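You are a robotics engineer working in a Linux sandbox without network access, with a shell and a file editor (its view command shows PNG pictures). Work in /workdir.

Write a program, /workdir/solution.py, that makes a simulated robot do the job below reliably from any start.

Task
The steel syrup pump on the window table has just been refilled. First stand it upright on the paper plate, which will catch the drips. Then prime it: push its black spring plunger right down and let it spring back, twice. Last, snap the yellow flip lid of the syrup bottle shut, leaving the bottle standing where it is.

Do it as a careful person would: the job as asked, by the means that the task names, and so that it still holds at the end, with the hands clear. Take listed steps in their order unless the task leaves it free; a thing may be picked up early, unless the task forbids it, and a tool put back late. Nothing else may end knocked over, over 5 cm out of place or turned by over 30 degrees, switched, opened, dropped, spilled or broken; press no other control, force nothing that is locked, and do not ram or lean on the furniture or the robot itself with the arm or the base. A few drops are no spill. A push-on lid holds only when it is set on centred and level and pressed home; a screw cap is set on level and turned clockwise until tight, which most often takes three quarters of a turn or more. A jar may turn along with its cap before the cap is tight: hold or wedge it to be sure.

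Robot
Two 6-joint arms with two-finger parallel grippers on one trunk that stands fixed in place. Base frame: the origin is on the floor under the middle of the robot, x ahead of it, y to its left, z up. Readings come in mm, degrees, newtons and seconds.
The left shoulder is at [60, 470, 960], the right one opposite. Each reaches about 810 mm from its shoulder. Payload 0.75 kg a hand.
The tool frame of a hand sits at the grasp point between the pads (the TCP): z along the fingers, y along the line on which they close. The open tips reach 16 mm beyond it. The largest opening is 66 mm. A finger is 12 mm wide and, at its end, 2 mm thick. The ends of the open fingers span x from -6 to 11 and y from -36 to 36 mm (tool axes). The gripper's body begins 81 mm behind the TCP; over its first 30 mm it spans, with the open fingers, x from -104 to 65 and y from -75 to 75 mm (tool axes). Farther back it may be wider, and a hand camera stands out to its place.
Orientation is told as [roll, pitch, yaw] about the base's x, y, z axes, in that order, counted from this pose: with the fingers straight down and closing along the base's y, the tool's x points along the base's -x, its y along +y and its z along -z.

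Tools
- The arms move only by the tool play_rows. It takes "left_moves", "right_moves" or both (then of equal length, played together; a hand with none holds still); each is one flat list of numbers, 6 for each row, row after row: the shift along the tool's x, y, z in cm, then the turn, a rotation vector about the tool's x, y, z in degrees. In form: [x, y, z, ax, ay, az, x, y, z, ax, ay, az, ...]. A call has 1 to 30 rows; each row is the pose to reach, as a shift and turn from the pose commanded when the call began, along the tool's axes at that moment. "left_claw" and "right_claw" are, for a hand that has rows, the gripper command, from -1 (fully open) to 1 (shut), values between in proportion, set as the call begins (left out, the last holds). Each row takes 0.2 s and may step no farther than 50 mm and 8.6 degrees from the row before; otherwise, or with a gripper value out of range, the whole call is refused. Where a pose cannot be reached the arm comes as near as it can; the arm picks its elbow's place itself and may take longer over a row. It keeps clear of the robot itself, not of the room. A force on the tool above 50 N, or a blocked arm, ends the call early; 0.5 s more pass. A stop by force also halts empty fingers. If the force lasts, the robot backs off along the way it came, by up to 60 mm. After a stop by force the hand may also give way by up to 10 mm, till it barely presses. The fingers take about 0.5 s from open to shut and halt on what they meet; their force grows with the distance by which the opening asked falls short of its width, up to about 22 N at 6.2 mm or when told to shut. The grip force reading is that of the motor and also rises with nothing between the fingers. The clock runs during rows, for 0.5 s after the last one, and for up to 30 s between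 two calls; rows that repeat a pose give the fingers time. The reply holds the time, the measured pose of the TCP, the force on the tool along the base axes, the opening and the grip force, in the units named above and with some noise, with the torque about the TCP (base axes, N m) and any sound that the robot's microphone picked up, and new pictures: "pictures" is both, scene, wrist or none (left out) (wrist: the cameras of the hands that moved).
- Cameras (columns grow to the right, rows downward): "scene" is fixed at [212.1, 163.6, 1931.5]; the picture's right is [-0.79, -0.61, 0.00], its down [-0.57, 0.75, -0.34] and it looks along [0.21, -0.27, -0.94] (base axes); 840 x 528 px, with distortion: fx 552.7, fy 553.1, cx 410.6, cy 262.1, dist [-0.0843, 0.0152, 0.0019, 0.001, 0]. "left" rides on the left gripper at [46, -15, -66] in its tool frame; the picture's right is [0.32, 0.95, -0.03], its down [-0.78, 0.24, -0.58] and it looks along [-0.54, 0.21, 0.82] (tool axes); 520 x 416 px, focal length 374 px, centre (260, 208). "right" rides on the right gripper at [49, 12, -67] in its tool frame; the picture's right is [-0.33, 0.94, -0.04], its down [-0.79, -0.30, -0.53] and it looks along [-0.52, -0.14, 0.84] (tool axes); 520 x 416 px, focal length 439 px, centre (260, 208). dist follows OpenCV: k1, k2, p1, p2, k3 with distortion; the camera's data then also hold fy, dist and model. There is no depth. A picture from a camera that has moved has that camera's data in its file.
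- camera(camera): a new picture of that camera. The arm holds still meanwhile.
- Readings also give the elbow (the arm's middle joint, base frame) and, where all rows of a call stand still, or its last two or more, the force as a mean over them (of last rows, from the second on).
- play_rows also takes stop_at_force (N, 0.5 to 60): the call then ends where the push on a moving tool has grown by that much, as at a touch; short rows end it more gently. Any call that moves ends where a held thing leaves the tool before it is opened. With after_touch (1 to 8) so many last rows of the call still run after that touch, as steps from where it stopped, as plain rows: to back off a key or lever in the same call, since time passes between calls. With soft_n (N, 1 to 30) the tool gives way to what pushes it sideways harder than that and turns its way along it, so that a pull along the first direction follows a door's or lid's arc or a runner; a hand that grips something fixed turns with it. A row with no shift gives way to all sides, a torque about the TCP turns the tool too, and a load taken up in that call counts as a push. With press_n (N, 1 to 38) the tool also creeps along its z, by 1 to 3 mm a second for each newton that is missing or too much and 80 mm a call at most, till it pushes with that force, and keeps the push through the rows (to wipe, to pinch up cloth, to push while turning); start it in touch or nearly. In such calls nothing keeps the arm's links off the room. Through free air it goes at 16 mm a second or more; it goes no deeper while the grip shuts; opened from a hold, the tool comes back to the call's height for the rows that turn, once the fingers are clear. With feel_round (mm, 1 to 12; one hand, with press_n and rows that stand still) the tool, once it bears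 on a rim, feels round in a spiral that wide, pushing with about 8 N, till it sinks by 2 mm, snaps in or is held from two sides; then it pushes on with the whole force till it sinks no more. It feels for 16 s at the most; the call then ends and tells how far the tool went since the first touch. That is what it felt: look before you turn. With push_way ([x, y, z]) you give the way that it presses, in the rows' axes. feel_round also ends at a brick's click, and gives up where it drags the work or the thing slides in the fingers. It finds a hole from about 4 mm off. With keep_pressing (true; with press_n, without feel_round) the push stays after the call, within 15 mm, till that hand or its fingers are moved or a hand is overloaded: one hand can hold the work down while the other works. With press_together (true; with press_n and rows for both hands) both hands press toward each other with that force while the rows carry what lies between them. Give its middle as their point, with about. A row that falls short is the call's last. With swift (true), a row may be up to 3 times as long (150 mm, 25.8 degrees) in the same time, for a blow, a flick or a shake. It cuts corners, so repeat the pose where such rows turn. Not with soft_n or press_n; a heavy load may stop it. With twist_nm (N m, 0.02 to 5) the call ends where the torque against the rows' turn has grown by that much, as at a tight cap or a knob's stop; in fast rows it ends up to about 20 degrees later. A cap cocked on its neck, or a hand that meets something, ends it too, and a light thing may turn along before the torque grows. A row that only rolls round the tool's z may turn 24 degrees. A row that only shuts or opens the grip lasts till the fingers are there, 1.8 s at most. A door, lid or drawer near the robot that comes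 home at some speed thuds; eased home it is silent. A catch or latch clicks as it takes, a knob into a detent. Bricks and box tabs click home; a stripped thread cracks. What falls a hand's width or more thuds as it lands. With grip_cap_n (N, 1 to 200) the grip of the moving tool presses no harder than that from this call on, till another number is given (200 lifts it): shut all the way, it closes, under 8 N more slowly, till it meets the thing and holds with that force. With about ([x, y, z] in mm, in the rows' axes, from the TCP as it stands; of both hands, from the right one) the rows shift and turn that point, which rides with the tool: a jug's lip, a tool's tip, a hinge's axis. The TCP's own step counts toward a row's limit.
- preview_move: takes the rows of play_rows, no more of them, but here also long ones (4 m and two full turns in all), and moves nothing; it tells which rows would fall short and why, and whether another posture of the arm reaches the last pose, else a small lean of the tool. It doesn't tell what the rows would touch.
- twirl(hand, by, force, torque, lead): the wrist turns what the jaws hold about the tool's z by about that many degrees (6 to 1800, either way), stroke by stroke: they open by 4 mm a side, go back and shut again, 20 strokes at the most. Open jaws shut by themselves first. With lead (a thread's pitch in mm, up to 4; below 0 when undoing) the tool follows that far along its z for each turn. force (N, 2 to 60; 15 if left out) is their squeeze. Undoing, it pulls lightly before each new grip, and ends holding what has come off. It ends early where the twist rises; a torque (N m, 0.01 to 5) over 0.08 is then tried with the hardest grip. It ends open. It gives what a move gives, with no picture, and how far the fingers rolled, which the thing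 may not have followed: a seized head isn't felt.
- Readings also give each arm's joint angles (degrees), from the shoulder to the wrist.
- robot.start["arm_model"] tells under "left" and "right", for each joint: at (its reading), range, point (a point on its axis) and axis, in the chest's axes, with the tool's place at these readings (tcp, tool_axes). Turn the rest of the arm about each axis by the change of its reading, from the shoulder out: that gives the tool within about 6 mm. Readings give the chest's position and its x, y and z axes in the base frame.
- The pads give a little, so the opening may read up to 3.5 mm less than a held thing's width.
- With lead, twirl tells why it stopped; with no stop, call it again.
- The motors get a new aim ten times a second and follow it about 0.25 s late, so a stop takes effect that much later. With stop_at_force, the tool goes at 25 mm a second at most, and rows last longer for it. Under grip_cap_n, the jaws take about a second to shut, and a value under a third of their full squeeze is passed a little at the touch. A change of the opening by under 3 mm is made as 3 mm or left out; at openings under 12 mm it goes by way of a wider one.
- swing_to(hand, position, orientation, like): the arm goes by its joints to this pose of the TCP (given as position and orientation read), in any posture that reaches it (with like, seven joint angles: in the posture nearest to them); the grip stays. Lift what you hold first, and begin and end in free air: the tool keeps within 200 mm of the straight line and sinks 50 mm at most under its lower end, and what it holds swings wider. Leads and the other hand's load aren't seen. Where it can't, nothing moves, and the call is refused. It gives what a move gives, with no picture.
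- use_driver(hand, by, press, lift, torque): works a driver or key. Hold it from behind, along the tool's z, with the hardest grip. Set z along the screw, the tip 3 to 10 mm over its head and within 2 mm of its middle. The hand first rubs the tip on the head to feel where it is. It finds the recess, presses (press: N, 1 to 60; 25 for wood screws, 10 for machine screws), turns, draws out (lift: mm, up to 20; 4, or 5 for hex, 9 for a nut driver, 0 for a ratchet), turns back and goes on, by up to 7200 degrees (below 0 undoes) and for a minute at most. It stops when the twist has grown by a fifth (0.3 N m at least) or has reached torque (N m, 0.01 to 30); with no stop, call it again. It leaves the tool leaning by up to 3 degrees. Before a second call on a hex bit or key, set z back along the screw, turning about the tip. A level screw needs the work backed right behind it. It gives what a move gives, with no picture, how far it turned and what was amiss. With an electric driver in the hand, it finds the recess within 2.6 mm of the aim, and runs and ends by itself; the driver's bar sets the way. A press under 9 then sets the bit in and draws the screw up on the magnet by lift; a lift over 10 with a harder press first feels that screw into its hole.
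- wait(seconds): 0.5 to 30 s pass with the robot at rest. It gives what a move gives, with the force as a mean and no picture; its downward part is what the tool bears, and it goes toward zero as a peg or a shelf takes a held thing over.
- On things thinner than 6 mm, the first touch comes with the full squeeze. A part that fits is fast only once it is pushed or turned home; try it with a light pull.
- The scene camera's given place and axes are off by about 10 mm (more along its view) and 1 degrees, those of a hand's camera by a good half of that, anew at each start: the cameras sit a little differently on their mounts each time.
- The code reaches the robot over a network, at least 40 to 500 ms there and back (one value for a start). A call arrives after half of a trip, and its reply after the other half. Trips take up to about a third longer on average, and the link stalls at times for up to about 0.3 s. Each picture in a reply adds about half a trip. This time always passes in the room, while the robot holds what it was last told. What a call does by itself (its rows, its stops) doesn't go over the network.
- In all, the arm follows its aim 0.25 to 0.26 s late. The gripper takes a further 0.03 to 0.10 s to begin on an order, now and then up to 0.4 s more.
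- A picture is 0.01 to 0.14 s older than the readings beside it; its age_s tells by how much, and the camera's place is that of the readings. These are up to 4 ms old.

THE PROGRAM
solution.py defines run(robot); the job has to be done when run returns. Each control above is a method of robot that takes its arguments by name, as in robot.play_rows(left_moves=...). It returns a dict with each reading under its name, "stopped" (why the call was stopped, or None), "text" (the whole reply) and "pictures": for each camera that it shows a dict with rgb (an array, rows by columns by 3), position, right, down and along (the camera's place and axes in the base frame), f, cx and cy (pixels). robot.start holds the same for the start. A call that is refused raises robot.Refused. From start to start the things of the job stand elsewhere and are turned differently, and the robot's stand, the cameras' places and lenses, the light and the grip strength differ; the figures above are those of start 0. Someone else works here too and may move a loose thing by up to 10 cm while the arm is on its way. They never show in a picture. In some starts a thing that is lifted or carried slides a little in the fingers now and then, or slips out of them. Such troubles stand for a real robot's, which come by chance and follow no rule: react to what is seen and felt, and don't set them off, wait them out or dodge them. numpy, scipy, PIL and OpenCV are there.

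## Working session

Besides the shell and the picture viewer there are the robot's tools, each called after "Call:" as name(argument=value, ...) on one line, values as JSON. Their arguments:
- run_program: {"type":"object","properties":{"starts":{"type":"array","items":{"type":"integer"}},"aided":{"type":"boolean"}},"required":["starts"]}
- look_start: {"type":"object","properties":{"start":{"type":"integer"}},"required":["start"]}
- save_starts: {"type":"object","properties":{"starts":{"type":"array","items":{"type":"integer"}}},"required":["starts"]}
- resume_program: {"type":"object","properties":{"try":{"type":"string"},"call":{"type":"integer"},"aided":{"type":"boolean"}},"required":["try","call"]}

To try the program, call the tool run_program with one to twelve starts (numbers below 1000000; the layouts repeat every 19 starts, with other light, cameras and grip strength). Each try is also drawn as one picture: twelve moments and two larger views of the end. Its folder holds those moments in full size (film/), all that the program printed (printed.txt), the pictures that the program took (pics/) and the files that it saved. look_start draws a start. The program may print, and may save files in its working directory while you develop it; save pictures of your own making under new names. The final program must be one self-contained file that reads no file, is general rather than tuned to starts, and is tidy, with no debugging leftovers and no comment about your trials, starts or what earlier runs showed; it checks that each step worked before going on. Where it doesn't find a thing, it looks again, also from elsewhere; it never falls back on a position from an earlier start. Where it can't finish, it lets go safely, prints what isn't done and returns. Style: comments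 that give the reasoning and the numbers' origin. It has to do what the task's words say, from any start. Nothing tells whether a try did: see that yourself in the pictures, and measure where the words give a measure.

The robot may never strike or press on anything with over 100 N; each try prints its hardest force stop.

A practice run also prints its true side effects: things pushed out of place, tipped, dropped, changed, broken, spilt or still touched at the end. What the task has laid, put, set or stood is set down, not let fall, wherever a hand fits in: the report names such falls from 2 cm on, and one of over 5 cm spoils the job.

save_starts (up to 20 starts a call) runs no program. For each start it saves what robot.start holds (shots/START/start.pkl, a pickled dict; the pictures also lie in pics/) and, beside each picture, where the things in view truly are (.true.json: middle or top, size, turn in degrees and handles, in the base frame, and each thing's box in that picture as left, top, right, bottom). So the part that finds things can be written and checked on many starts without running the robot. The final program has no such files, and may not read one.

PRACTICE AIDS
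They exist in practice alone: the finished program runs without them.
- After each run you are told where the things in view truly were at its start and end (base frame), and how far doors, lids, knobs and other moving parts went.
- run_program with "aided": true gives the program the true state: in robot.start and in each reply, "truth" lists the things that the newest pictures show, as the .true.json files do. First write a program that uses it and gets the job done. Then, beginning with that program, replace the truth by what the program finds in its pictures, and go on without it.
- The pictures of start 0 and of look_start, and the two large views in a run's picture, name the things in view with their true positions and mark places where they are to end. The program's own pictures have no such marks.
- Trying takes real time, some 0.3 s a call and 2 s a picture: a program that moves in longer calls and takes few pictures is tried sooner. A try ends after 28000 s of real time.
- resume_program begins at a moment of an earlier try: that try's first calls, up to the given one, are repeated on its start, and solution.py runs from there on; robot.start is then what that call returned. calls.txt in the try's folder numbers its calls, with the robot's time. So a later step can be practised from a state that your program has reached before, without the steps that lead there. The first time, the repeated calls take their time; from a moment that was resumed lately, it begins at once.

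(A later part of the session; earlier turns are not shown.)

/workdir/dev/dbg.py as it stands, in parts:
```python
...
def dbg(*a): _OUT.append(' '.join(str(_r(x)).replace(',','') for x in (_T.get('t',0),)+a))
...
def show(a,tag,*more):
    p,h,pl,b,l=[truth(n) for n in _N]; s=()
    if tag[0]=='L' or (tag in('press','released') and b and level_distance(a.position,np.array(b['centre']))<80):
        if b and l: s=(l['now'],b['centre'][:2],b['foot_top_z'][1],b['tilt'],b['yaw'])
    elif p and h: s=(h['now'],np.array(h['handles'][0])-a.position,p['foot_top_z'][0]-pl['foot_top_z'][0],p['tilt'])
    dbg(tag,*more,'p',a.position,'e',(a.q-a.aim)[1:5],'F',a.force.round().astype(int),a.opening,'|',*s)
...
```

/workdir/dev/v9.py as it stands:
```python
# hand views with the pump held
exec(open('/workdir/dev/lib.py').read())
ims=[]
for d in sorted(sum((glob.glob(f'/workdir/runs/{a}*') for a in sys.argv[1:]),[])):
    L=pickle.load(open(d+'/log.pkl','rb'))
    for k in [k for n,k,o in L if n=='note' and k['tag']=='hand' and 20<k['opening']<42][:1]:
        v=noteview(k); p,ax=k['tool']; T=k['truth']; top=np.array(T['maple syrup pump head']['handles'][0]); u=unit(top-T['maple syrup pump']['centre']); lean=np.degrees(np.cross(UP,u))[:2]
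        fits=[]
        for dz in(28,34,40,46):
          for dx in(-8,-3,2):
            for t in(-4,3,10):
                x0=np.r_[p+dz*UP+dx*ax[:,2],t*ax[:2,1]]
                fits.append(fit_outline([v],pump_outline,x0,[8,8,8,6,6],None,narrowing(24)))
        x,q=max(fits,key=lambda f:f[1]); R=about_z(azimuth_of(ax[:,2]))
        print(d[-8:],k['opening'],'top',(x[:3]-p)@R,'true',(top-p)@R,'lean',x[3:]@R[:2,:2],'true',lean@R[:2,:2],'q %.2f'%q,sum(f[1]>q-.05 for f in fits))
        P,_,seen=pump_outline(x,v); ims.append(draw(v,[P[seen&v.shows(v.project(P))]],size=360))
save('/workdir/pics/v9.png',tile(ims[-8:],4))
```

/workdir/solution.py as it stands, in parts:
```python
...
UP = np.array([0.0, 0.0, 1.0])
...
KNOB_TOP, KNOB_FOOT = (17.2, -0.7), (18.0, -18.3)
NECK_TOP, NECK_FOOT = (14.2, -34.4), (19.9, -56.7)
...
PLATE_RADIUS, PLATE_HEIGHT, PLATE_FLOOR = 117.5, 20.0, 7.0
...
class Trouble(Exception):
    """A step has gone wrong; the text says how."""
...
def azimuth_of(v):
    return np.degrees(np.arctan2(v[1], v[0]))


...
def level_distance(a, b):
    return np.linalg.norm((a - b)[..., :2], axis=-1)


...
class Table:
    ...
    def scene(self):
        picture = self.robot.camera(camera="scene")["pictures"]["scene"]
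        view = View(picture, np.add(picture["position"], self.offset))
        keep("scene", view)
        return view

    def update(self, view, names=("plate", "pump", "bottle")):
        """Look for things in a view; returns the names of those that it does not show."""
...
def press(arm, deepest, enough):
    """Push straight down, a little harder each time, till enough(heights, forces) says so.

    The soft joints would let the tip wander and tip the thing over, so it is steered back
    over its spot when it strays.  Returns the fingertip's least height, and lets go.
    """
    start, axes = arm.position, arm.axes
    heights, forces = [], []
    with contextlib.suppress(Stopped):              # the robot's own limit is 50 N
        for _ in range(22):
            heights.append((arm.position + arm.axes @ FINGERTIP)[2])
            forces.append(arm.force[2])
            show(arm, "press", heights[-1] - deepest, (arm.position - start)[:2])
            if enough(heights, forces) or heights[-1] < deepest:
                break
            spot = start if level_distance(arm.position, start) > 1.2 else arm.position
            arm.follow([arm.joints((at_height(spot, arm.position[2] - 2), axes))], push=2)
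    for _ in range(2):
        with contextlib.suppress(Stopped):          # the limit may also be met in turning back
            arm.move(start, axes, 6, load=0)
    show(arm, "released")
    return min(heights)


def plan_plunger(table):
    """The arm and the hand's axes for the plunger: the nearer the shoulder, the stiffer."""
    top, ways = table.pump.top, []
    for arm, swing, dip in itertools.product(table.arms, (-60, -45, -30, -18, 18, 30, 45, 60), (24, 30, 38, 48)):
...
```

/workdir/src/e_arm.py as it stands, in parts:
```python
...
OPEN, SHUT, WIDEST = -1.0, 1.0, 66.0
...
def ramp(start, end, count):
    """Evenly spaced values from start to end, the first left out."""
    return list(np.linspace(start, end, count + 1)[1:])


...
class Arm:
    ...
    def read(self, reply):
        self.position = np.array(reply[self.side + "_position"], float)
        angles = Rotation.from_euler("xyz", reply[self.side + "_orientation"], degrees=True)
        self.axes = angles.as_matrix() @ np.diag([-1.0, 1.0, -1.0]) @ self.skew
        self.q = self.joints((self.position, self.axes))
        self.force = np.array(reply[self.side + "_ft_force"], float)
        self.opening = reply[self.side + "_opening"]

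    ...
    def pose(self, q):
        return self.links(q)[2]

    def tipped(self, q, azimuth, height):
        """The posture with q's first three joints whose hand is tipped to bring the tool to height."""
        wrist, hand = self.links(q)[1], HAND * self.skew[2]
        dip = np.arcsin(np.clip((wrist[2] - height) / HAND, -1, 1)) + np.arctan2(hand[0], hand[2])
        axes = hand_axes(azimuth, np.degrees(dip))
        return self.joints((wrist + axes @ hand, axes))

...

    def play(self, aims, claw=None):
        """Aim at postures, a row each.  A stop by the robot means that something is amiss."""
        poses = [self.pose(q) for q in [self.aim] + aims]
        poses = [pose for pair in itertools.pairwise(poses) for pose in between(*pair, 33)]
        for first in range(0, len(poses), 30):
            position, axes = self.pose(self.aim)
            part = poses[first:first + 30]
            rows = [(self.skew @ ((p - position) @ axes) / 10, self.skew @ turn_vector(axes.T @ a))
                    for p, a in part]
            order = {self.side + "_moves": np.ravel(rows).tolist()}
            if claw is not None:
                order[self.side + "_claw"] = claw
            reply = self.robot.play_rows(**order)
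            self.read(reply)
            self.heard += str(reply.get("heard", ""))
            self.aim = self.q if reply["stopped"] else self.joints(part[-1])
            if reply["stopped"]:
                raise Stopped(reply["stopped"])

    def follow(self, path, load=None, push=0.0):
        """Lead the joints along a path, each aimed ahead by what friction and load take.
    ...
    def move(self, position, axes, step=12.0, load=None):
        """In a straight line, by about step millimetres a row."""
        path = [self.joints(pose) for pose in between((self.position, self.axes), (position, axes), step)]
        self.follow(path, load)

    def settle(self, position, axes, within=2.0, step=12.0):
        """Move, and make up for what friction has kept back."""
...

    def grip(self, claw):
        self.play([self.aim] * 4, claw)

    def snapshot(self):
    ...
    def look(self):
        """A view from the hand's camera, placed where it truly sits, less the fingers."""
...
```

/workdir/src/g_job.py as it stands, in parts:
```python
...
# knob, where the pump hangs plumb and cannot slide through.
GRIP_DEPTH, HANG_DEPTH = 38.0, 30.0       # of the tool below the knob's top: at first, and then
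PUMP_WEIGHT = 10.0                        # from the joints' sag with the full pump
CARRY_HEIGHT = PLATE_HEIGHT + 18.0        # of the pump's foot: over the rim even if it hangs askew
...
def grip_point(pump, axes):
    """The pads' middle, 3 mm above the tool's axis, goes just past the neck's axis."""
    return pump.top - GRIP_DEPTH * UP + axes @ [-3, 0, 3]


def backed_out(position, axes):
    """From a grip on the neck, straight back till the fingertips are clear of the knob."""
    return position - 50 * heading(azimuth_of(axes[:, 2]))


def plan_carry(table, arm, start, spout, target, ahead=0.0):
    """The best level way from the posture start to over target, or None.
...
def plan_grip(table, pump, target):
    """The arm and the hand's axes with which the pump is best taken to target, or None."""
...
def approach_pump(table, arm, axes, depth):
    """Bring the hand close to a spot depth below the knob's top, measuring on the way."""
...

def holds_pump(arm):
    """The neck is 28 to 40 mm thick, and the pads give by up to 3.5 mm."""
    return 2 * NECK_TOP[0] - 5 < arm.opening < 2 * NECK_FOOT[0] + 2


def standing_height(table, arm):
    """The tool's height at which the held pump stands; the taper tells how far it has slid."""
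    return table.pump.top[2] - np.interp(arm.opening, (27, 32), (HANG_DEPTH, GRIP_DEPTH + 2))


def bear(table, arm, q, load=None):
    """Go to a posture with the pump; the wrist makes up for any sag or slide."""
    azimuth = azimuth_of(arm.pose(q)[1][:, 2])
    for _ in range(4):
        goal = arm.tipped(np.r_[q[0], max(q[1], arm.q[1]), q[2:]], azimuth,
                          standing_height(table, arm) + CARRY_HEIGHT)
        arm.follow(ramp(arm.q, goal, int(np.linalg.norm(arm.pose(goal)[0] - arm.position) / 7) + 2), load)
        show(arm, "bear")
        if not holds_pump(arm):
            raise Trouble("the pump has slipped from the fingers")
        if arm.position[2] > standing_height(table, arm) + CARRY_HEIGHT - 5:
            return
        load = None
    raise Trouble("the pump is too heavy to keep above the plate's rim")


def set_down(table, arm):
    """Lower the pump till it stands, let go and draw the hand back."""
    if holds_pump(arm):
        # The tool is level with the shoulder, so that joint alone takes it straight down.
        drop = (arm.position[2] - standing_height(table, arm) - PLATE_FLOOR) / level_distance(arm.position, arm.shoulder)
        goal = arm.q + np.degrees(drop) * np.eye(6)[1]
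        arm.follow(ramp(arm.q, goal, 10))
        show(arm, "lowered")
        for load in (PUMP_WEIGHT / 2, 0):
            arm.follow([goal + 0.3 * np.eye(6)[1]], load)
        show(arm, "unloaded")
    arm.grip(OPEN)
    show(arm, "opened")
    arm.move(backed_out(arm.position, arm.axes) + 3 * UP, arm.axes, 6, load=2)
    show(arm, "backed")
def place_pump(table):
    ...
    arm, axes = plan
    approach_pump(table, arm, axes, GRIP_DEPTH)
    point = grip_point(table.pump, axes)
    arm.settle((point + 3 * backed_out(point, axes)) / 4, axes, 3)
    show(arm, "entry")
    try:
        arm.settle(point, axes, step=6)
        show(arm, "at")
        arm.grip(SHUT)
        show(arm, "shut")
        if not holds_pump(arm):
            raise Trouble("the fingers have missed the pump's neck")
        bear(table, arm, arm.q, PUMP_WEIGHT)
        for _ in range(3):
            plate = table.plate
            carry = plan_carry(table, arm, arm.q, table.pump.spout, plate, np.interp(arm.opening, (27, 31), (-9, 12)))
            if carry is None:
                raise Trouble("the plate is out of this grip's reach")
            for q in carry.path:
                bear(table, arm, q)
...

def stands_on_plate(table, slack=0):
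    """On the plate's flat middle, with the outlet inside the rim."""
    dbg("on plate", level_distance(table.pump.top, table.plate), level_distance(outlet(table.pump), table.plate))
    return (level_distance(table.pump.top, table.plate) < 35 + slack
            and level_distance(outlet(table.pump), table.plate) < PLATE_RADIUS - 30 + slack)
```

```bash
cd /workdir && grep -v -E " (travel|plate|pump|bottle|track|mount) " runs/020_start5/dbg.txt | head -40 | cut -c1-220; ls runs/020_start5 runs/020_start5/pics | head -80
```

```text
22.5 grip plan 20 ['right' 37.66 [23 12 7.74] 22.66 [39.8 33.2 93.3 156.2 41.1 19.0]]
32.3 skew right [2.4 0.5 -0.0] [0.38 1.44 1.9]
37.7 skew right [-0.9 1.74 1.04] [1.6 -0.4 2.4]
40.5 entry p [509.3 -273.2 955.5] e [-0.28 -0.41 -0.68 0.13] F [3 0 6] 66.0 | -0.0 [23.7 30.2 45.5] 0.0 0
42.9 at p [533.0 -244.7 957.8] e [-0.59 0.46 -0.59 0.17] F [-12 -5 3] 66.0 | -0.0 [0.0 1.7 43.2] 0.0 0
44.5 shut p [533.0 -244.2 957.0] e [-0.43 0.4 -0.6 0.26] F [-13 -4 4] 31.3 | -0.0 [0.0 1.2 44.0] 0.0 0
47.1 bear p [536.8 -240.8 994.4] e [2.5 1.2 -1.3 -1.9] F [-4 -2 -15] 31.6 | -0.0 [-3.8 -1.2 24.6] 11.0 10
49.3 bear p [539.0 -213.6 1003.9] e [1.41 1.8 -1.1 -1.3] F [-18 -8 -11] 31.6 | -0.0 [-4.0 -1.4 24.1] 20.0 11
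51.3 bear p [545.1 -183.9 994.9] e [1.68 1.81 -0.88 -0.97] F [-18 -8 -11] 31.3 | -0.0 [-4.1 -2.1 25.1] 13.0 9
53.3 bear p [545.7 -154.1 997.9] e [1.67 1.66 -1.23 -0.86] F [-18 -10 -12] 31.3 | -0.0 [-3.7 -1.9 25.1] 16.0 9
55.4 bear p [543.1 -123.2 996.0] e [1.78 1.7 -1.01 -0.75] F [-17 -13 -11] 31.3 | -0.0 [-4.1 -1.8 25.0] 18.0 8
57.4 bear p [536.5 -89.7 996.9] e [1.69 1.7 -0.76 -1.06] F [-18 -15 -11] 31.3 | -0.0 [-3.5 -1.3 26.1] 18.0 8
59.4 bear p [530.1 -59.3 995.5] e [1.75 1.59 -0.63 -1.56] F [-18 -15 -12] 31.3 | -0.0 [-3.1 -1.7 25.5] 28.0 7
61.5 bear p [516.8 -27.6 995.7] e [1.72 1.97 -0.62 -1.11] F [-17 -17 -11] 31.3 | -0.0 [-2.8 -1.4 25.3] 27.0 7
61.5 carried [-22.9 -2.3 214.0] [9.0 9.3 -38.4] 55.1 [39.8 30.0 97.2 156.1 35.6 16.7]
61.5 hanging 0
63.7 bear p [517.2 -5.9 995.6] e [1.91 1.82 -0.66 -1.66] F [-19 -14 -10] 31.3 | -0.0 [-4.2 -2.1 24.4] 17.0 9
65.6 bear p [517.5 10.0 995.0] e [2.0 1.9 -1.3 -1.7] F [-20 -15 -12] 31.3 | -0.0 [-4.5 -4.0 24.0] 12.0 9
67.4 bear p [516.2 26.2 997.2] e [2.1 1.9 -1.0 -1.7] F [-21 -17 -11] 31.3 | -0.0 [-4.2 -5.2 23.8] 12.0 10
69.2 bear p [512.5 40.3 996.9] e [2.4 1.6 -1.4 -1.4] F [-23 -17 -10] 31.3 | -0.0 [-4.5 -6.3 23.1] 10.0 12
69.2 carried [-20.7 -10.0 214.0] [3.6 10.8 -39.3] 75.34 [38.8 43.4 76.7 128.6 47.1 40.2]
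69.2 hanging 0
71.4 bear p [516.4 26.4 998.3] e [2.1 1.8 -1.8 -1.5] F [-22 -14 -12] 31.3 | -0.0 [-3.4 -6.4 22.7] 12.0 11
71.4 carried [-20.0 -11.3 214.0] [3.7 11.9 -40.7] 79.32 [36.1 43.7 75.5 121.1 50.9 45.9]
71.4 hanging 0
74.7 lowered p [518.4 27.6 991.0] e [0.85 1.15 -0.74 -0.72] F [-17 -12 -3] 31.3 | -0.0 [-3.4 -6.6 23.0] 5.0 10
77.1 unloaded p [518.4 27.3 986.8] e [-1.63 -0.59 0.98 0.41] F [3 3 10] 31.3 | 4.0 [-3.4 -6.3 23.2] 5.0 10
78.8 opened p [517.7 26.5 968.5] e [-0.46 -0.13 0.44 0.24] F [-2 -2 5] 66.0 | -0.0 [21.3 19.5 39.5] 7.0 0
82.0 backed p [507.3 -20.5 975.2] e [1.8 -0.12 0.23 -0.41] F [16 12 -9] 66.0 | -0.0 [31.7 66.5 32.8] 7.0 0
93.5 grip plan 14 ['left' 35.43 [-23 12 7.74] 20.43 [-31.1 35.5 89.2 -123.8 54.0 -43.1]]
102.1 skew left [-4.3 1.1 -0.0] [-0.6 3.4 -2.7]
107.7 skew left [0.52 -0.43 0.69] [0.3 3.1 -2.3]
110.2 entry p [512.7 62.1 957.5] e [-0.44 0.46 0.22 -0.25] F [-11 8 4] 66.0 | -0.0 [26.3 -16.1 50.5] 7.0 0
112.6 at p [526.4 28.8 960.4] e [-0.57 0.45 0.2 0.05] F [-13 10 2] 66.0 | -0.0 [12.6 17.2 47.6] 7.0 0
114.4 shut p [527.7 28.5 960.0] e [-0.34 0.37 -0.87 0.05] F [-3 3 3] 30.9 | -0.0 [10.3 15.5 48.0] 7.0 0
117.3 bear p [530.4 22.8 1001.4] e [2.6 1.7 0.9 -1.6] F [-1 1 -15] 30.4 | -0.0 [12.6 18.2 46.6] 45.0 2
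118.9 bear p [517.2 25.6 1002.2] e [2.6 0.8 1.2 -1.3] F [5 -6 -14] 30.4 | -0.0 [12.8 18.4 47.8] 47.0 2
120.6 bear p [504.7 30.3 1002.3] e [2.6 0.7 1.1 -1.4] F [5 -6 -14] 30.4 | -0.0 [13.3 17.7 48.7] 48.0 2
120.6 carried [-21.9 -6.9 214.0] [2.5 -7.3 -42.1] -75.0 [-32.1 34.2 90.5 -120.9 52.8 -42.5]
120.6 hanging 0
runs/020_start5:
calls.txt
dbg.txt
film
film.png
log.pkl
pics
printed.txt
solution.py

runs/020_start5/pics:
000_left.json
000_left.png
000_right.json
000_right.png
000_scene.json
000_scene.png
002_left.json
002_left.png
005_right.json
005_right.png
013_scene.json
013_scene.png
016_scene.json
016_scene.png
017_right.json
017_right.png
020_right.json
020_right.png
036_right.json
036_right.png
037_scene.json
037_scene.png
043_right.json
043_right.png
044_scene.json
044_scene.png
046_right.json
046_right.png
047_scene.json
047_scene.png
057_scene.json
057_scene.png
060_scene.json
060_scene.png
061_left.json
061_left.png
064_left.json
064_left.png
073_left.json
073_left.png
074_scene.json
074_scene.png
084_scene.json
084_scene.png
087_scene.json
087_scene.png
088_left.json
088_left.png
090_left.json
090_left.png
097_left.json
097_left.png
098_scene.json
098_scene.png
108_scene.json
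108_scene.png
112_scene.json
112_scene.png
113_left.json
113_left.png
115_left.json
115_left.png
136_left.json
136_left.png
157_left.json
157_left.png
161_scene.json
161_scene.png
164_right.json
```

```bash
cd /workdir && python dev/v9.py 020 019 018 017 2>&1 | cut -c1-200; python dev/v9.py 020_start5 020_start6 020_start7 020_start3 020_start4 020_start10 020_start11 020_start12 >/dev/null
```

```text
9_start9 26.3 top [ 0.82 -0.01 31.47] true [ 1.76  6.56 26.1 ] lean [0.29 1.55] true [0.21 2.13] q 0.57 4
_start10 26.4 top [-1.28  0.05 31.99] true [  2.64 -17.6   33.2 ] lean [ 0.07 -0.63] true [0.06 1.54] q 0.80 8
_start11 26.6 top [-1.61  0.78 32.18] true [-3.86  0.92 29.1 ] lean [-1.03  1.44] true [0.29 1.79] q 0.55 5
_start12 31.4 top [-5.21  0.31 40.59] true [-6.62 16.24 35.3 ] lean [ 0.16 -4.05] true [ 0.27 -7.01] q 0.78 9
_start13 26.6 top [-2.94 -0.03 32.38] true [ -7.48 -14.1   29.4 ] lean [-0.23 -3.1 ] true [ 0.94 -0.23] q 0.47 3
_start14 26.6 top [-1.39  0.62 32.05] true [ -5.85 -11.25  36.6 ] lean [-0.87  1.12] true [0.95 1.92] q 0.59 3
0_start3 31.5 top [-4.99  0.43 40.59] true [-2.72 -9.23 47.8 ] lean [-0.15 -3.01] true [-1.12 -4.39] q 0.41 6
0_start4 26.2 top [ 0.87  0.98 30.92] true [  1.86 -11.96  37.8 ] lean [-0.97  6.66] true [1.46 3.2 ] q 0.67 6
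0_start5 31.3 top [-6.8   0.86 24.65] true [-2.75  1.5  25.3 ] lean [1.41 1.51] true [-6.69 -3.1 ] q 0.34 3
0_start6 26.5 top [-0.67  0.45 31.48] true [-2.2 -4.6 31. ] lean [-0.3   1.25] true [-0.33  1.88] q 0.57 7
0_start7 31.8 top [ 1.9   2.1  39.29] true [ 3.98 21.54 44.2 ] lean [-2.3   3.84] true [-1.29  5.34] q 0.53 3
```

View /workdir/pics/v9.png

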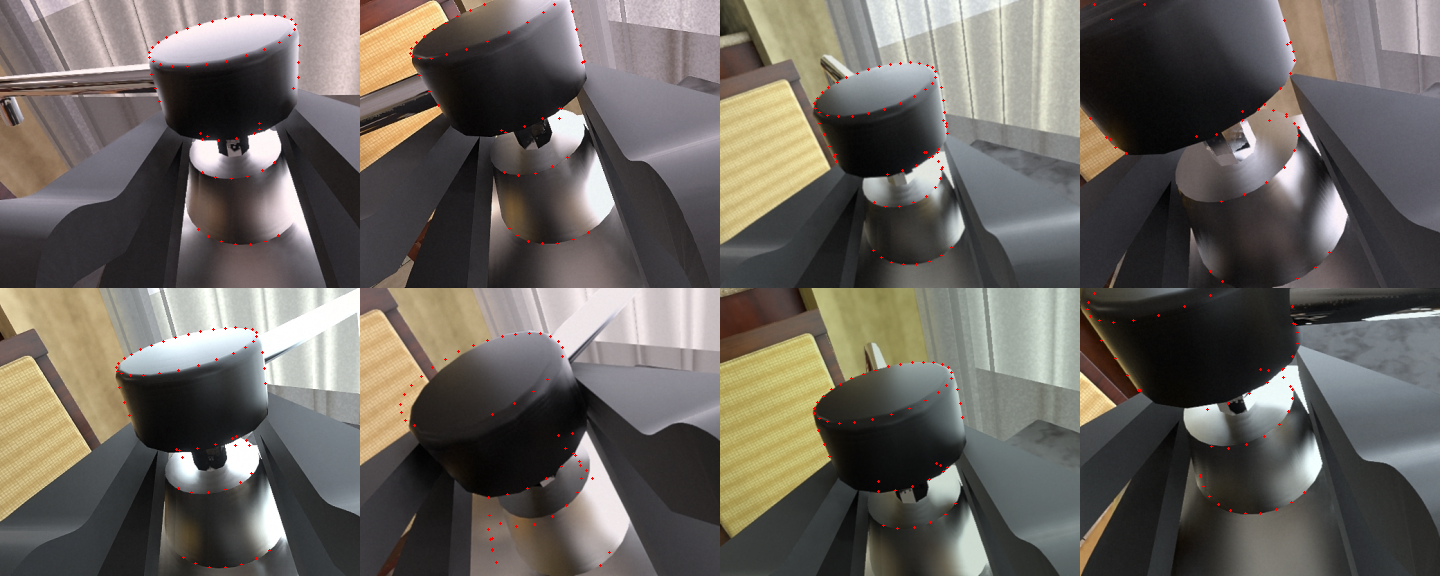

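```bash
cd /workdir && cp -r src /tmp/src_v020 && python - <<'E'
import re
p='src/e_arm.py'; s=open(p).read()
s=s.replace('''    def play(self, aims, claw=None):''','''    def play(self, aims, **options):''')
s=s.replace('''            order = {self.side + "_moves": np.ravel(rows).tolist()}
            if claw is not None:
                order[self.side + "_claw"] = claw
            reply = self.robot.play_rows(**order)
''','''            reply = self.robot.play_rows(**{self.side + "_moves": np.ravel(rows).tolist()}, **options)
''')
s=s.replace('''    def grip(self, claw):
        self.play([self.aim] * 4, claw)
''','''    def grip(self, claw, force=200):
        self.play([self.aim] * 4, **{self.side + "_claw": claw}, grip_cap_n=force)
''')
open(p,'w').write(s)
p='src/g_job.py'; s=open(p).read()
s=s.replace('''        arm.grip(SHUT)
        show(arm, "shut")
        if not holds_pump(arm):
''','''        for _ in range(2):
            arm.grip(SHUT, 3)
            show(arm, "light")
        for _ in range(3):
            arm.follow(ramp(arm.q, arm.tipped(arm.q, azimuth_of(arm.axes[:, 2]), arm.position[2] + 5), 3))
            show(arm, "slide")
        arm.grip(SHUT)
        show(arm, "shut")
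        if not holds_pump(arm):
''')
open(p,'w').write(s)
E
cat > dev/only1.py <<'E'

STEPS = {place_pump: "stand the pump on the plate"}
E
cat src/*.py dev/only1.py dev/dbg.py > solution.py
```

```text
(no output)
```

Call:
run_program(starts=[5,7,12], aided=true)

```text
start 5: the program ran to its end; ended at 55 s after 22 calls; force stops 1, the hardest at 50 N; side effects: maple pump is still touched; maple pump head is still touched; picture: runs/021_start5/film.png
truly, at the start (base frame, mm): maple syrup pump middle [533.0, -243.0, 867.0], turned 89.0 degrees; paper plate middle [549.0, -13.0, 777.0], turned -71.0 degrees; maple syrup pump head middle [555.0, -244.0, 991.0], slid to -0.0 (shut 0.0, open 13.0); cane syrup bottle flip lid middle [375.0, 42.0, 939.0], turned to 120.0 degrees (shut 0.0, open 150.0); cane syrup bottle middle [345.0, 40.0, 845.0], turned -86.0 degrees
truly, at the end (base frame, mm): maple syrup pump middle [533.0, -243.0, 867.0], turned 88.0 degrees; paper plate middle [549.0, -13.0, 777.0], turned -71.0 degrees; maple syrup pump head middle [555.0, -244.0, 991.0], slid to -0.0 (shut 0.0, open 13.0); cane syrup bottle flip lid middle [375.0, 42.0, 939.0], turned to 120.0 degrees (shut 0.0, open 150.0); first window table middle [578.0, -113.0, 382.0], turned -86.0 degrees; cane syrup bottle middle [345.0, 40.0, 845.0], turned -86.0 degrees
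truly, parts that move: maple syrup pump head slides from 0 (shut) to 13 (open) mm: -0 at the start, -0 to -0 on the way, -0 at the end; cane syrup bottle flip lid turns from 0 (shut) to 150 (open) degrees: 120 at the start, 120 to 120 on the way, 120 at the end
Trying to stand the pump on the plate: stopped in row 9 (right hand): the held thing left the tool; the commanded pose is now the measured one.
Giving up: stopped in row 8 (right hand): the force on the tool passed its limit at 50 N (the readings are from after the stop); the commanded pose is now the measured one.
Not done: stand the pump on the plate.

start 7: the program ran to its end; ended at 111 s after 43 calls; force stops 1, the hardest at 50 N; side effects: maple pump is still touched; maple pump head is still touched; picture: runs/021_start7/film.png
truly, at the start (base frame, mm): maple syrup pump middle [525.0, -275.0, 864.0], turned -8.0 degrees; paper plate middle [573.0, -57.0, 774.0], turned 176.0 degrees; maple syrup pump head middle [522.0, -296.0, 987.0], slid to -0.0 (shut 0.0, open 13.0); cane syrup bottle flip lid middle [404.0, 20.0, 934.0], turned to 130.7 degrees (shut 0.0, open 150.0); cane syrup bottle middle [371.0, 21.0, 842.0], turned -91.0 degrees
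truly, at the end (base frame, mm): maple syrup pump middle [521.0, -276.0, 864.0], turned -1.0 degrees; paper plate middle [573.0, -57.0, 774.0], turned 176.0 degrees; maple syrup pump head middle [521.0, -298.0, 987.0], slid to -0.0 (shut 0.0, open 13.0); cane syrup bottle flip lid middle [404.0, 20.0, 934.0], turned to 130.8 degrees (shut 0.0, open 150.0); first window table middle [587.0, -155.0, 379.0], turned -91.0 degrees; cane syrup bottle middle [371.0, 21.0, 842.0], turned -91.0 degrees
truly, parts that move: maple syrup pump head slides from 0 (shut) to 13 (open) mm: -0 at the start, -0 to -0 on the way, -0 at the end; cane syrup bottle flip lid turns from 0 (shut) to 150 (open) degrees: 130.7 at the start, 130.7 to 130.8 on the way, 130.8 at the end
Trying to stand the pump on the plate: stopped in row 4 (right hand): the held thing left the tool; the commanded pose is now the measured one.
Trying to stand the pump on the plate: stopped in row 12 (right hand): the held thing left the tool; the commanded pose is now the measured one.
Giving up: stopped in row 7 (right hand): the force on the tool passed its limit at 50 N (the readings are from after the stop); the commanded pose is now the measured one.
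Not done: stand the pump on the plate.

start 12: the program ran to its end; ended at 50 s after 20 calls; force stops 1, the hardest at 50 N; side effects: maple pump head is still touched; picture: runs/021_start12/film.png
truly, at the start (base frame, mm): maple syrup pump middle [539.0, -416.0, 863.0], turned 150.0 degrees; paper plate middle [618.0, -212.0, 773.0], turned -34.0 degrees; maple syrup pump head middle [550.0, -397.0, 986.0], slid to -0.0 (shut 0.0, open 13.0); cane syrup bottle flip lid middle [461.0, -104.0, 941.0], turned to 139.8 degrees (shut 0.0, open 150.0); cane syrup bottle middle [425.0, -100.0, 846.0], turned -96.0 degrees
truly, at the end (base frame, mm): maple syrup pump middle [539.0, -416.0, 863.0], turned 150.0 degrees; paper plate middle [618.0, -212.0, 773.0], turned -34.0 degrees; maple syrup pump head middle [550.0, -397.0, 986.0], slid to -0.0 (shut 0.0, open 13.0); cane syrup bottle flip lid middle [461.0, -104.0, 941.0], turned to 139.8 degrees (shut 0.0, open 150.0); cane syrup bottle middle [425.0, -100.0, 846.0], turned -96.0 degrees; first window table middle [625.0, -293.0, 378.0], turned -96.0 degrees
truly, parts that move: maple syrup pump head slides from 0 (shut) to 13 (open) mm: -0 at the start, -0 to -0 on the way, -0 at the end; cane syrup bottle flip lid turns from 0 (shut) to 150 (open) degrees: 139.8 at the start, 139.8 to 139.8 on the way, 139.8 at the end
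Trying to stand the pump on the plate: stopped in row 6 (right hand): the held thing left the tool; the commanded pose is now the measured one.
Giving up: stopped in row 8 (right hand): the force on the tool passed its limit at 50 N (the readings are from after the stop); the commanded pose is now the measured one.
Not done: stand the pump on the plate.
```

```bash
cd /workdir && for s in 5 7 12; do grep -v -E "^[0-9.]+ (plate|pump|bottle|track|mount|skew) " runs/021_start$s/dbg.txt | cut -c1-170; echo; done
```

```text
6.9 travel left [0.0 -19.0 90.0 0.0 109.0 0.0] [[0 0] [160 8] [320 16] [500 25] [700 35]]
16.4 travel right [0.0 -19.0 90.0 0.0 109.0 0.0] [[0 0] [160 8] [320 16] [500 25] [700 35]]
22.6 on plate 228.98 243.66
22.6 grip plan 20 ['right' 37.66 [23 12 7.74] 22.66 [39.8 33.2 93.3 156.2 41.1 19.0]]
22.6 travel right [-7.6 -7.9 130.9 98.4 55.5 58.0] [[0 0] [160 8] [320 16] [500 25] [700 35]]
40.4 entry p [509.1 -273.4 957.1] e [-0.5 -0.28 -0.17 -0.02] F [3 0 6] 66.0 | -0.0 [23.9 30.4 43.9] 0.0 0
42.9 at p [532.3 -244.0 957.3] e [-0.59 0.57 -0.32 0.43] F [-12 -5 3] 66.0 | -0.0 [0.7 1.0 43.7] 0.0 0
46.7 light p [532.8 -243.6 955.7] e [-0.35 0.42 -0.37 0.33] F [-14 -4 4] 32.5 | -0.0 [0.2 0.6 45.3] 0.0 0
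48.1 light p [532.8 -243.6 955.7] e [-0.35 0.42 -0.37 0.33] F [-14 -4 4] 32.5 | -0.0 [0.2 0.6 45.3] 0.0 0
50.1    !! {'stopped': 'stopped in row 4 (right hand): the held thing left the tool; the commanded pose is now the measured one'}
53.1    !! {'stopped': 'stopped in row 9 (right hand): the held thing left the tool; the commanded pose is now the measured one'}
53.1 TROUBLE stopped in row 9 (right hand): the held thing left the tool; the commanded pose is now the measured one
53.1 travel right [0.0 -19.0 90.0 0.0 109.0 0.0] [[20614 0] [14378 8] [12019 16] [12294 25] [12052 35]]
55.3    !! {'stopped': 'stopped in row 8 (right hand): the force on the tool passed its limit at 50 N (the readings are from after the stop);
55.3 on plate 228.98 243.66

7.7 travel left [0.0 -19.0 90.0 0.0 109.0 0.0] [[0 0] [160 8] [320 16] [500 25] [700 35]]
17.0 travel right [0.0 -19.0 90.0 0.0 109.0 0.0] [[0 0] [160 8] [320 16] [500 25] [700 35]]
23.1 on plate 222.2 321.78
23.1 grip plan 10 ['right' 15.45 [-23 12 7.74] 0.45 [44.7 36.3 85.0 -147.2 38.1 -27.6]]
23.1 travel right [48.0 -17.7 136.8 -99.3 49.5 -61.9] [[0 0] [160 8] [320 16] [500 25] [700 35]]
42.4 entry p [490.1 -297.9 949.5] e [-0.5 0.35 0.2 -0.34] F [-9 -4 6] 66.0 | -0.0 [34.9 22.9 48.5] 0.0 0
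44.8 at p [527.7 -302.0 950.9] e [-0.71 0.45 0.01 -0.44] F [-10 -4 4] 66.0 | -0.0 [-2.7 27.0 47.1] 0.0 0
48.6 light p [528.2 -298.7 950.2] e [-0.41 0.21 -0.47 -0.51] F [-6 -4 5] 31.5 | -0.0 [-4.2 24.7 47.8] 0.0 0
50.1 light p [528.2 -298.7 950.2] e [-0.41 0.21 -0.47 -0.51] F [-8 -3 5] 31.5 | -0.0 [-4.2 24.7 47.8] 0.0 0
51.6 slide p [528.5 -299.2 950.5] e [-0.12 0.22 0.61 -1.04] F [-5 -1 3] 31.5 | -0.0 [-3.5 24.2 47.5] 0.0 0
53.5    !! {'stopped': 'stopped in row 4 (right hand): the held thing left the tool; the commanded pose is now the measured one'}
57.1 lowered p [529.8 -299.0 956.5] e [2.3 0.1 0.0 -0.2] F [11 6 -9] 28.5 | -0.0 [-5.8 25.0 41.5] 0.0 0
59.6 unloaded p [529.9 -298.1 957.0] e [1.69 0.65 -0.03 -0.34] F [0 4 -12] 28.2 | -0.0 [-5.9 25.1 41.0] 0.0 0
61.3 opened p [529.4 -295.5 957.8] e [1.61 0.56 -0.03 -0.48] F [0 1 -12] 66.0 | -0.0 [-8.4 19.5 40.2] 0.0 0
64.1 backed p [481.2 -295.7 968.0] e [1.11 -0.29 0.18 -0.01] F [12 6 -8] 66.0 | -0.0 [39.8 19.7 30.0] 0.0 0
64.1 TROUBLE stopped in row 4 (right hand): the held thing left the tool; the commanded pose is now the measured one
64.1 travel right [0.0 -19.0 90.0 0.0 109.0 0.0] [[22877 0] [7628 8] [6643 16] [6867 25] [6867 35]]
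75.3 on plate 224.7 322.27
75.3 grip plan 10 ['right' 15.29 [-15 12 7.74] 1.09 [44.3 32.8 92.1 -148.7 36.6 -21.2]]
75.3 travel right [37.5 -28.0 145.4 -104.2 30.9 -59.5] [[0 0] [160 8] [320 16] [500 25] [700 35]]
95.3 entry p [488.4 -305.3 951.8] e [-0.73 0.53 -0.49 -0.08] F [-9 -4 4] 66.0 | -0.0 [32.6 29.3 46.2] 0.0 0
97.7 at p [525.7 -303.1 951.4] e [-0.82 0.51 0.12 0.01] F [-11 -4 3] 66.0 | -0.0 [-4.7 27.1 46.6] 0.0 0
101.8 light p [526.4 -301.1 951.2] e [-0.65 0.3 -0.54 -0.15] F [-6 -3 2] 32.1 | -0.0 [-5.4 25.1 46.8] 0.0 0
103.2 light p [526.4 -301.1 951.2] e [-0.65 0.3 -0.54 -0.15] F [-7 -3 2] 32.1 | -0.0 [-5.4 25.1 46.8] 0.0 0
105.1    !! {'stopped': 'stopped in row 4 (right hand): the held thing left the tool; the commanded pose is now the measured one'}
108.5    !! {'stopped': 'stopped in row 12 (right hand): the held thing left the tool; the commanded pose is now the measured one'}
108.5 TROUBLE stopped in row 12 (right hand): the held thing left the tool; the commanded pose is now the measured one
108.5 travel right [0.0 -19.0 90.0 0.0 109.0 0.0] [[43697 0] [22570 8] [14006 16] [14274 25] [13935 35]]
110.6    !! {'stopped': 'stopped in row 7 (right hand): the force on the tool passed its limit at 50 N (the readings are from after the stop);
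110.6 on plate 224.7 322.27

9.0 travel right [0.0 -19.0 90.0 0.0 109.0 0.0] [[0 0] [160 8] [320 16] [500 25] [700 35]]
13.9 on plate 217.85 120.26
13.9 grip plan 18 ['right' 37.55 [23 12 7.74] 22.55 [17.2 27.8 107.4 153.7 50.5 18.2]]
13.9 travel right [-28.2 -10.7 136.6 99.4 57.1 54.7] [[0 0] [160 8] [320 16] [500 25] [700 35]]
34.5 entry p [516.0 -442.8 958.8] e [-0.7 -0.08 0.33 -0.67] F [4 0 7] 66.1 | -0.0 [23.0 26.8 38.2] 0.0 0
37.2 at p [549.2 -427.4 959.8] e [-0.31 0.52 0.02 0.28] F [-13 0 4] 66.1 | -0.0 [-10.2 11.4 37.2] 0.0 0
41.1 light p [550.0 -425.6 958.6] e [0.0 0.33 0.13 0.34] F [-5 -1 4] 32.8 | -0.0 [-11.0 9.6 38.4] 0.0 0
42.9 light p [550.0 -425.6 958.6] e [0.0 0.33 0.13 0.34] F [-4 0 2] 32.8 | -0.0 [-11.0 9.6 38.4] 0.0 0
45.0    !! {'stopped': 'stopped in row 4 (right hand): the held thing left the tool; the commanded pose is now the measured one'}
47.3    !! {'stopped': 'stopped in row 6 (right hand): the held thing left the tool; the commanded pose is now the measured one'}
47.3 TROUBLE stopped in row 6 (right hand): the held thing left the tool; the commanded pose is now the measured one
47.3 travel right [0.0 -19.0 90.0 0.0 109.0 0.0] [[32332 0] [15150 8] [11821 16] [12077 25] [11928 35]]
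49.7    !! {'stopped': 'stopped in row 8 (right hand): the force on the tool passed its limit at 50 N (the readings are from after the stop);
49.7 on plate 217.85 120.26
```

```bash
cd /workdir && python - <<'E'
p='src/g_job.py'; s=open(p).read()
a=s.index('def holds_pump'); b=s.index('def stands_on_plate')
s=s[:a]+'''def holds_pump(arm):
    """The neck's top is 28 mm thick and the stem 9; the pads give by up to 3.5 mm."""
    return 5 < arm.opening < 2 * NECK_TOP[0] + 0.5


def tip_to(arm, q, height, load=None):
    """Take up q's first three joints and bearing; the wrist sets the tool's height."""
    goal = arm.tipped(np.r_[q[0], max(q[1], arm.q[1]), q[2:]], azimuth_of(arm.pose(q)[1][:, 2]), height)
    arm.follow(ramp(arm.q, goal, int(np.linalg.norm(arm.pose(goal)[0] - arm.position) / 7) + 2), load)


def take_neck(arm):
    """Slide the lightly shut fingers up the neck till they are under the knob, then squeeze.

    Lifted from lower down, the pump would drop along the taper and wedge askew.
    """
    for _ in range(6):
        arm.grip(SHUT, 3)
        show(arm, "light")
        if not 2 * NECK_TOP[0] < arm.opening < 2 * KNOB_TOP[0] + 0.5:
            break
        with contextlib.suppress(Stopped):          # the robot takes the sliding for a loss
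            tip_to(arm, arm.q, arm.position[2] + 5)
    arm.grip(SHUT)
    show(arm, "shut")
    if not holds_pump(arm):
        raise Trouble("the fingers have missed the pump's neck")


def bear(table, arm, q, load=None):
    """Go to a posture with the pump; the wrist makes up for any sag."""
    height = table.pump.top[2] - HANG_DEPTH + CARRY_HEIGHT
    for _ in range(4):
        tip_to(arm, q, height, load)
        show(arm, "bear")
        if not holds_pump(arm):
            raise Trouble("the pump has slipped from the fingers")
        if arm.position[2] > height - 5:
            return
        load = None
    raise Trouble("the pump is too heavy to keep above the plate's rim")


def set_down(table, arm):
    """Lower the pump till it stands, let go and draw the hand back."""
    drop = arm.position[2] - (table.pump.top[2] - HANG_DEPTH + PLATE_FLOOR)
    if holds_pump(arm) and drop > 0:
        # The tool is level with the shoulder, so that joint alone takes it straight down.
        goal = arm.q + np.degrees(drop / level_distance(arm.position, arm.shoulder)) * np.eye(6)[1]
        with contextlib.suppress(Stopped):          # a stopped arm sinks under the load by itself
            arm.follow(ramp(arm.q, goal, 10))
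            show(arm, "lowered")
            for load in (PUMP_WEIGHT / 2, 0):
                arm.follow([goal + 0.3 * np.eye(6)[1]], load)
        show(arm, "unloaded")
    arm.grip(OPEN)
    show(arm, "opened")
    arm.move(backed_out(arm.position, arm.axes) + 3 * UP, arm.axes, 6, load=2)
    show(arm, "backed")


def place_pump(table):
    plan = plan_grip(table, table.pump, table.plate)
    if plan is None:
        raise Trouble("no arm can take the pump to the plate")
    arm, axes = plan
    approach_pump(table, arm, axes, GRIP_DEPTH)
    point = grip_point(table.pump, axes)
    arm.settle((point + 3 * backed_out(point, axes)) / 4, axes, 3)
    show(arm, "entry")
    try:
        arm.settle(point, axes, step=6)
        show(arm, "at")
        take_neck(arm)
        bear(table, arm, arm.q, PUMP_WEIGHT)
        for _ in range(3):
            plate = table.plate
            carry = plan_carry(table, arm, arm.q, table.pump.spout, plate, -9)
            if carry is None:
                raise Trouble("the plate is out of this grip's reach")
            for q in carry.path:
                bear(table, arm, q)
            table.pump = carry.pump
            dbg("carried", carry.pump.top - table.plate, grip_point(carry.pump, arm.axes) - arm.position, azimuth_of(arm.axes[:, 2]), arm.q)
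            dbg("hanging", arm.look() and 0)
            table.update(table.scene(), ["plate"])
            if level_distance(plate, table.plate) < 8:
                break
    finally:
        set_down(table, arm)


'''+s[b:]
s=s.replace("GRIP_DEPTH, HANG_DEPTH = 38.0, 30.0","GRIP_DEPTH, HANG_DEPTH = 38.0, 31.0")
open(p,'w').write(s)
p='src/e_arm.py'; s=open(p).read()
s=s.replace('''        self.play([self.aim] * 4, **{self.side + "_claw": claw}, grip_cap_n=force)
''','''        with contextlib.suppress(Stopped):              # the opening tells how it went
            self.play([self.aim] * 4, **{self.side + "_claw": claw}, grip_cap_n=force)
''')
open(p,'w').write(s)
E
cat src/*.py dev/only1.py dev/dbg.py > solution.py
```

```text
(no output)
```

Call:
run_program(starts=[5,7,12,6], aided=true)

```text
start 5: the program ran to its end; ended at 100 s after 45 calls; force stops 0; side effects: none; picture: runs/022_start5/film.png
truly, at the start (base frame, mm): maple syrup pump middle [533.0, -243.0, 867.0], turned 89.0 degrees; paper plate middle [549.0, -13.0, 777.0], turned -71.0 degrees; maple syrup pump head middle [555.0, -244.0, 991.0], slid to -0.0 (shut 0.0, open 13.0); cane syrup bottle flip lid middle [375.0, 42.0, 939.0], turned to 120.0 degrees (shut 0.0, open 150.0); cane syrup bottle middle [345.0, 40.0, 845.0], turned -86.0 degrees
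truly, at the end (base frame, mm): maple syrup pump middle [524.0, -24.0, 874.0], turned 95.0 degrees; paper plate middle [549.0, -13.0, 777.0], turned -71.0 degrees; maple syrup pump head middle [545.0, -22.0, 998.0], slid to -0.0 (shut 0.0, open 13.0); cane syrup bottle flip lid middle [375.0, 42.0, 939.0], turned to 120.0 degrees (shut 0.0, open 150.0)
truly, parts that move: maple syrup pump head slides from 0 (shut) to 13 (open) mm: -0 at the start, -0 to -0 on the way, -0 at the end; cane syrup bottle flip lid turns from 0 (shut) to 150 (open) degrees: 120 at the start, 120 to 120 on the way, 120 at the end

start 7: the program ran to its end; ended at 98 s after 49 calls; force stops 1, the hardest at 50 N; side effects: the hand isn't clear of maple pump head; picture: runs/022_start7/film.png
truly, at the start (base frame, mm): maple syrup pump middle [525.0, -275.0, 864.0], turned -8.0 degrees; paper plate middle [573.0, -57.0, 774.0], turned 176.0 degrees; maple syrup pump head middle [522.0, -296.0, 987.0], slid to -0.0 (shut 0.0, open 13.0); cane syrup bottle flip lid middle [404.0, 20.0, 934.0], turned to 130.7 degrees (shut 0.0, open 150.0); cane syrup bottle middle [371.0, 21.0, 842.0], turned -91.0 degrees
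truly, at the end (base frame, mm): maple syrup pump middle [555.0, -63.0, 871.0], turned 47.0 degrees; paper plate middle [573.0, -57.0, 774.0], turned 176.0 degrees; maple syrup pump head middle [571.0, -78.0, 994.0], slid to -0.0 (shut 0.0, open 13.0); cane syrup bottle flip lid middle [404.0, 20.0, 934.0], turned to 130.8 degrees (shut 0.0, open 150.0); cane syrup bottle middle [371.0, 21.0, 842.0], turned -91.0 degrees; first window table middle [587.0, -155.0, 379.0], turned -91.0 degrees
truly, parts that move: maple syrup pump head slides from 0 (shut) to 13 (open) mm: -0 at the start, -0 to -0 on the way, -0 at the end; cane syrup bottle flip lid turns from 0 (shut) to 150 (open) degrees: 130.7 at the start, 130.7 to 130.8 on the way, 130.8 at the end
Giving up: stopped in row 6 (right hand): the force on the tool passed its limit at 50 N (the readings are from after the stop); the commanded pose is now the measured one.

start 12: the program ran to its end; ended at 97 s after 40 calls; force stops 0; side effects: none; picture: runs/022_start12/film.png
truly, at the start (base frame, mm): maple syrup pump middle [539.0, -416.0, 863.0], turned 150.0 degrees; paper plate middle [618.0, -212.0, 773.0], turned -34.0 degrees; maple syrup pump head middle [550.0, -397.0, 986.0], slid to -0.0 (shut 0.0, open 13.0); cane syrup bottle flip lid middle [461.0, -104.0, 941.0], turned to 139.8 degrees (shut 0.0, open 150.0); cane syrup bottle middle [425.0, -100.0, 846.0], turned -96.0 degrees
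truly, at the end (base frame, mm): maple syrup pump middle [607.0, -228.0, 870.0], turned 155.0 degrees; paper plate middle [618.0, -211.0, 772.0], turned -34.0 degrees; maple syrup pump head middle [616.0, -208.0, 993.0], slid to -0.0 (shut 0.0, open 13.0); cane syrup bottle flip lid middle [461.0, -104.0, 941.0], turned to 139.8 degrees (shut 0.0, open 150.0)
truly, parts that move: maple syrup pump head slides from 0 (shut) to 13 (open) mm: -0 at the start, -0 to -0 on the way, -0 at the end; cane syrup bottle flip lid turns from 0 (shut) to 150 (open) degrees: 139.8 at the start, 139.8 to 139.8 on the way, 139.8 at the end

start 6: the program ran to its end; ended at 114 s after 43 calls; force stops 0; side effects: none; picture: runs/022_start6/film.png
truly, at the start (base frame, mm): maple syrup pump middle [513.0, -212.0, 875.0], turned 154.0 degrees; paper plate middle [585.0, -10.0, 785.0], turned 96.0 degrees; maple syrup pump head middle [522.0, -192.0, 998.0], slid to -0.0 (shut 0.0, open 13.0); cane syrup bottle flip lid middle [426.0, 99.0, 952.0], turned to 130.6 degrees (shut 0.0, open 150.0); cane syrup bottle middle [393.0, 101.0, 857.0], turned -95.0 degrees
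truly, at the end (base frame, mm): maple syrup pump middle [581.0, -26.0, 882.0], turned 153.0 degrees; paper plate middle [585.0, -10.0, 785.0], turned 96.0 degrees; maple syrup pump head middle [591.0, -6.0, 1005.0], slid to -0.0 (shut 0.0, open 13.0); cane syrup bottle flip lid middle [426.0, 99.0, 952.0], turned to 130.6 degrees (shut 0.0, open 150.0)
truly, parts that move: maple syrup pump head slides from 0 (shut) to 13 (open) mm: -0 at the start, -0 to -0 on the way, -0 at the end; cane syrup bottle flip lid turns from 0 (shut) to 150 (open) degrees: 130.6 at the start, 130.6 to 130.6 on the way, 130.6 at the end
```

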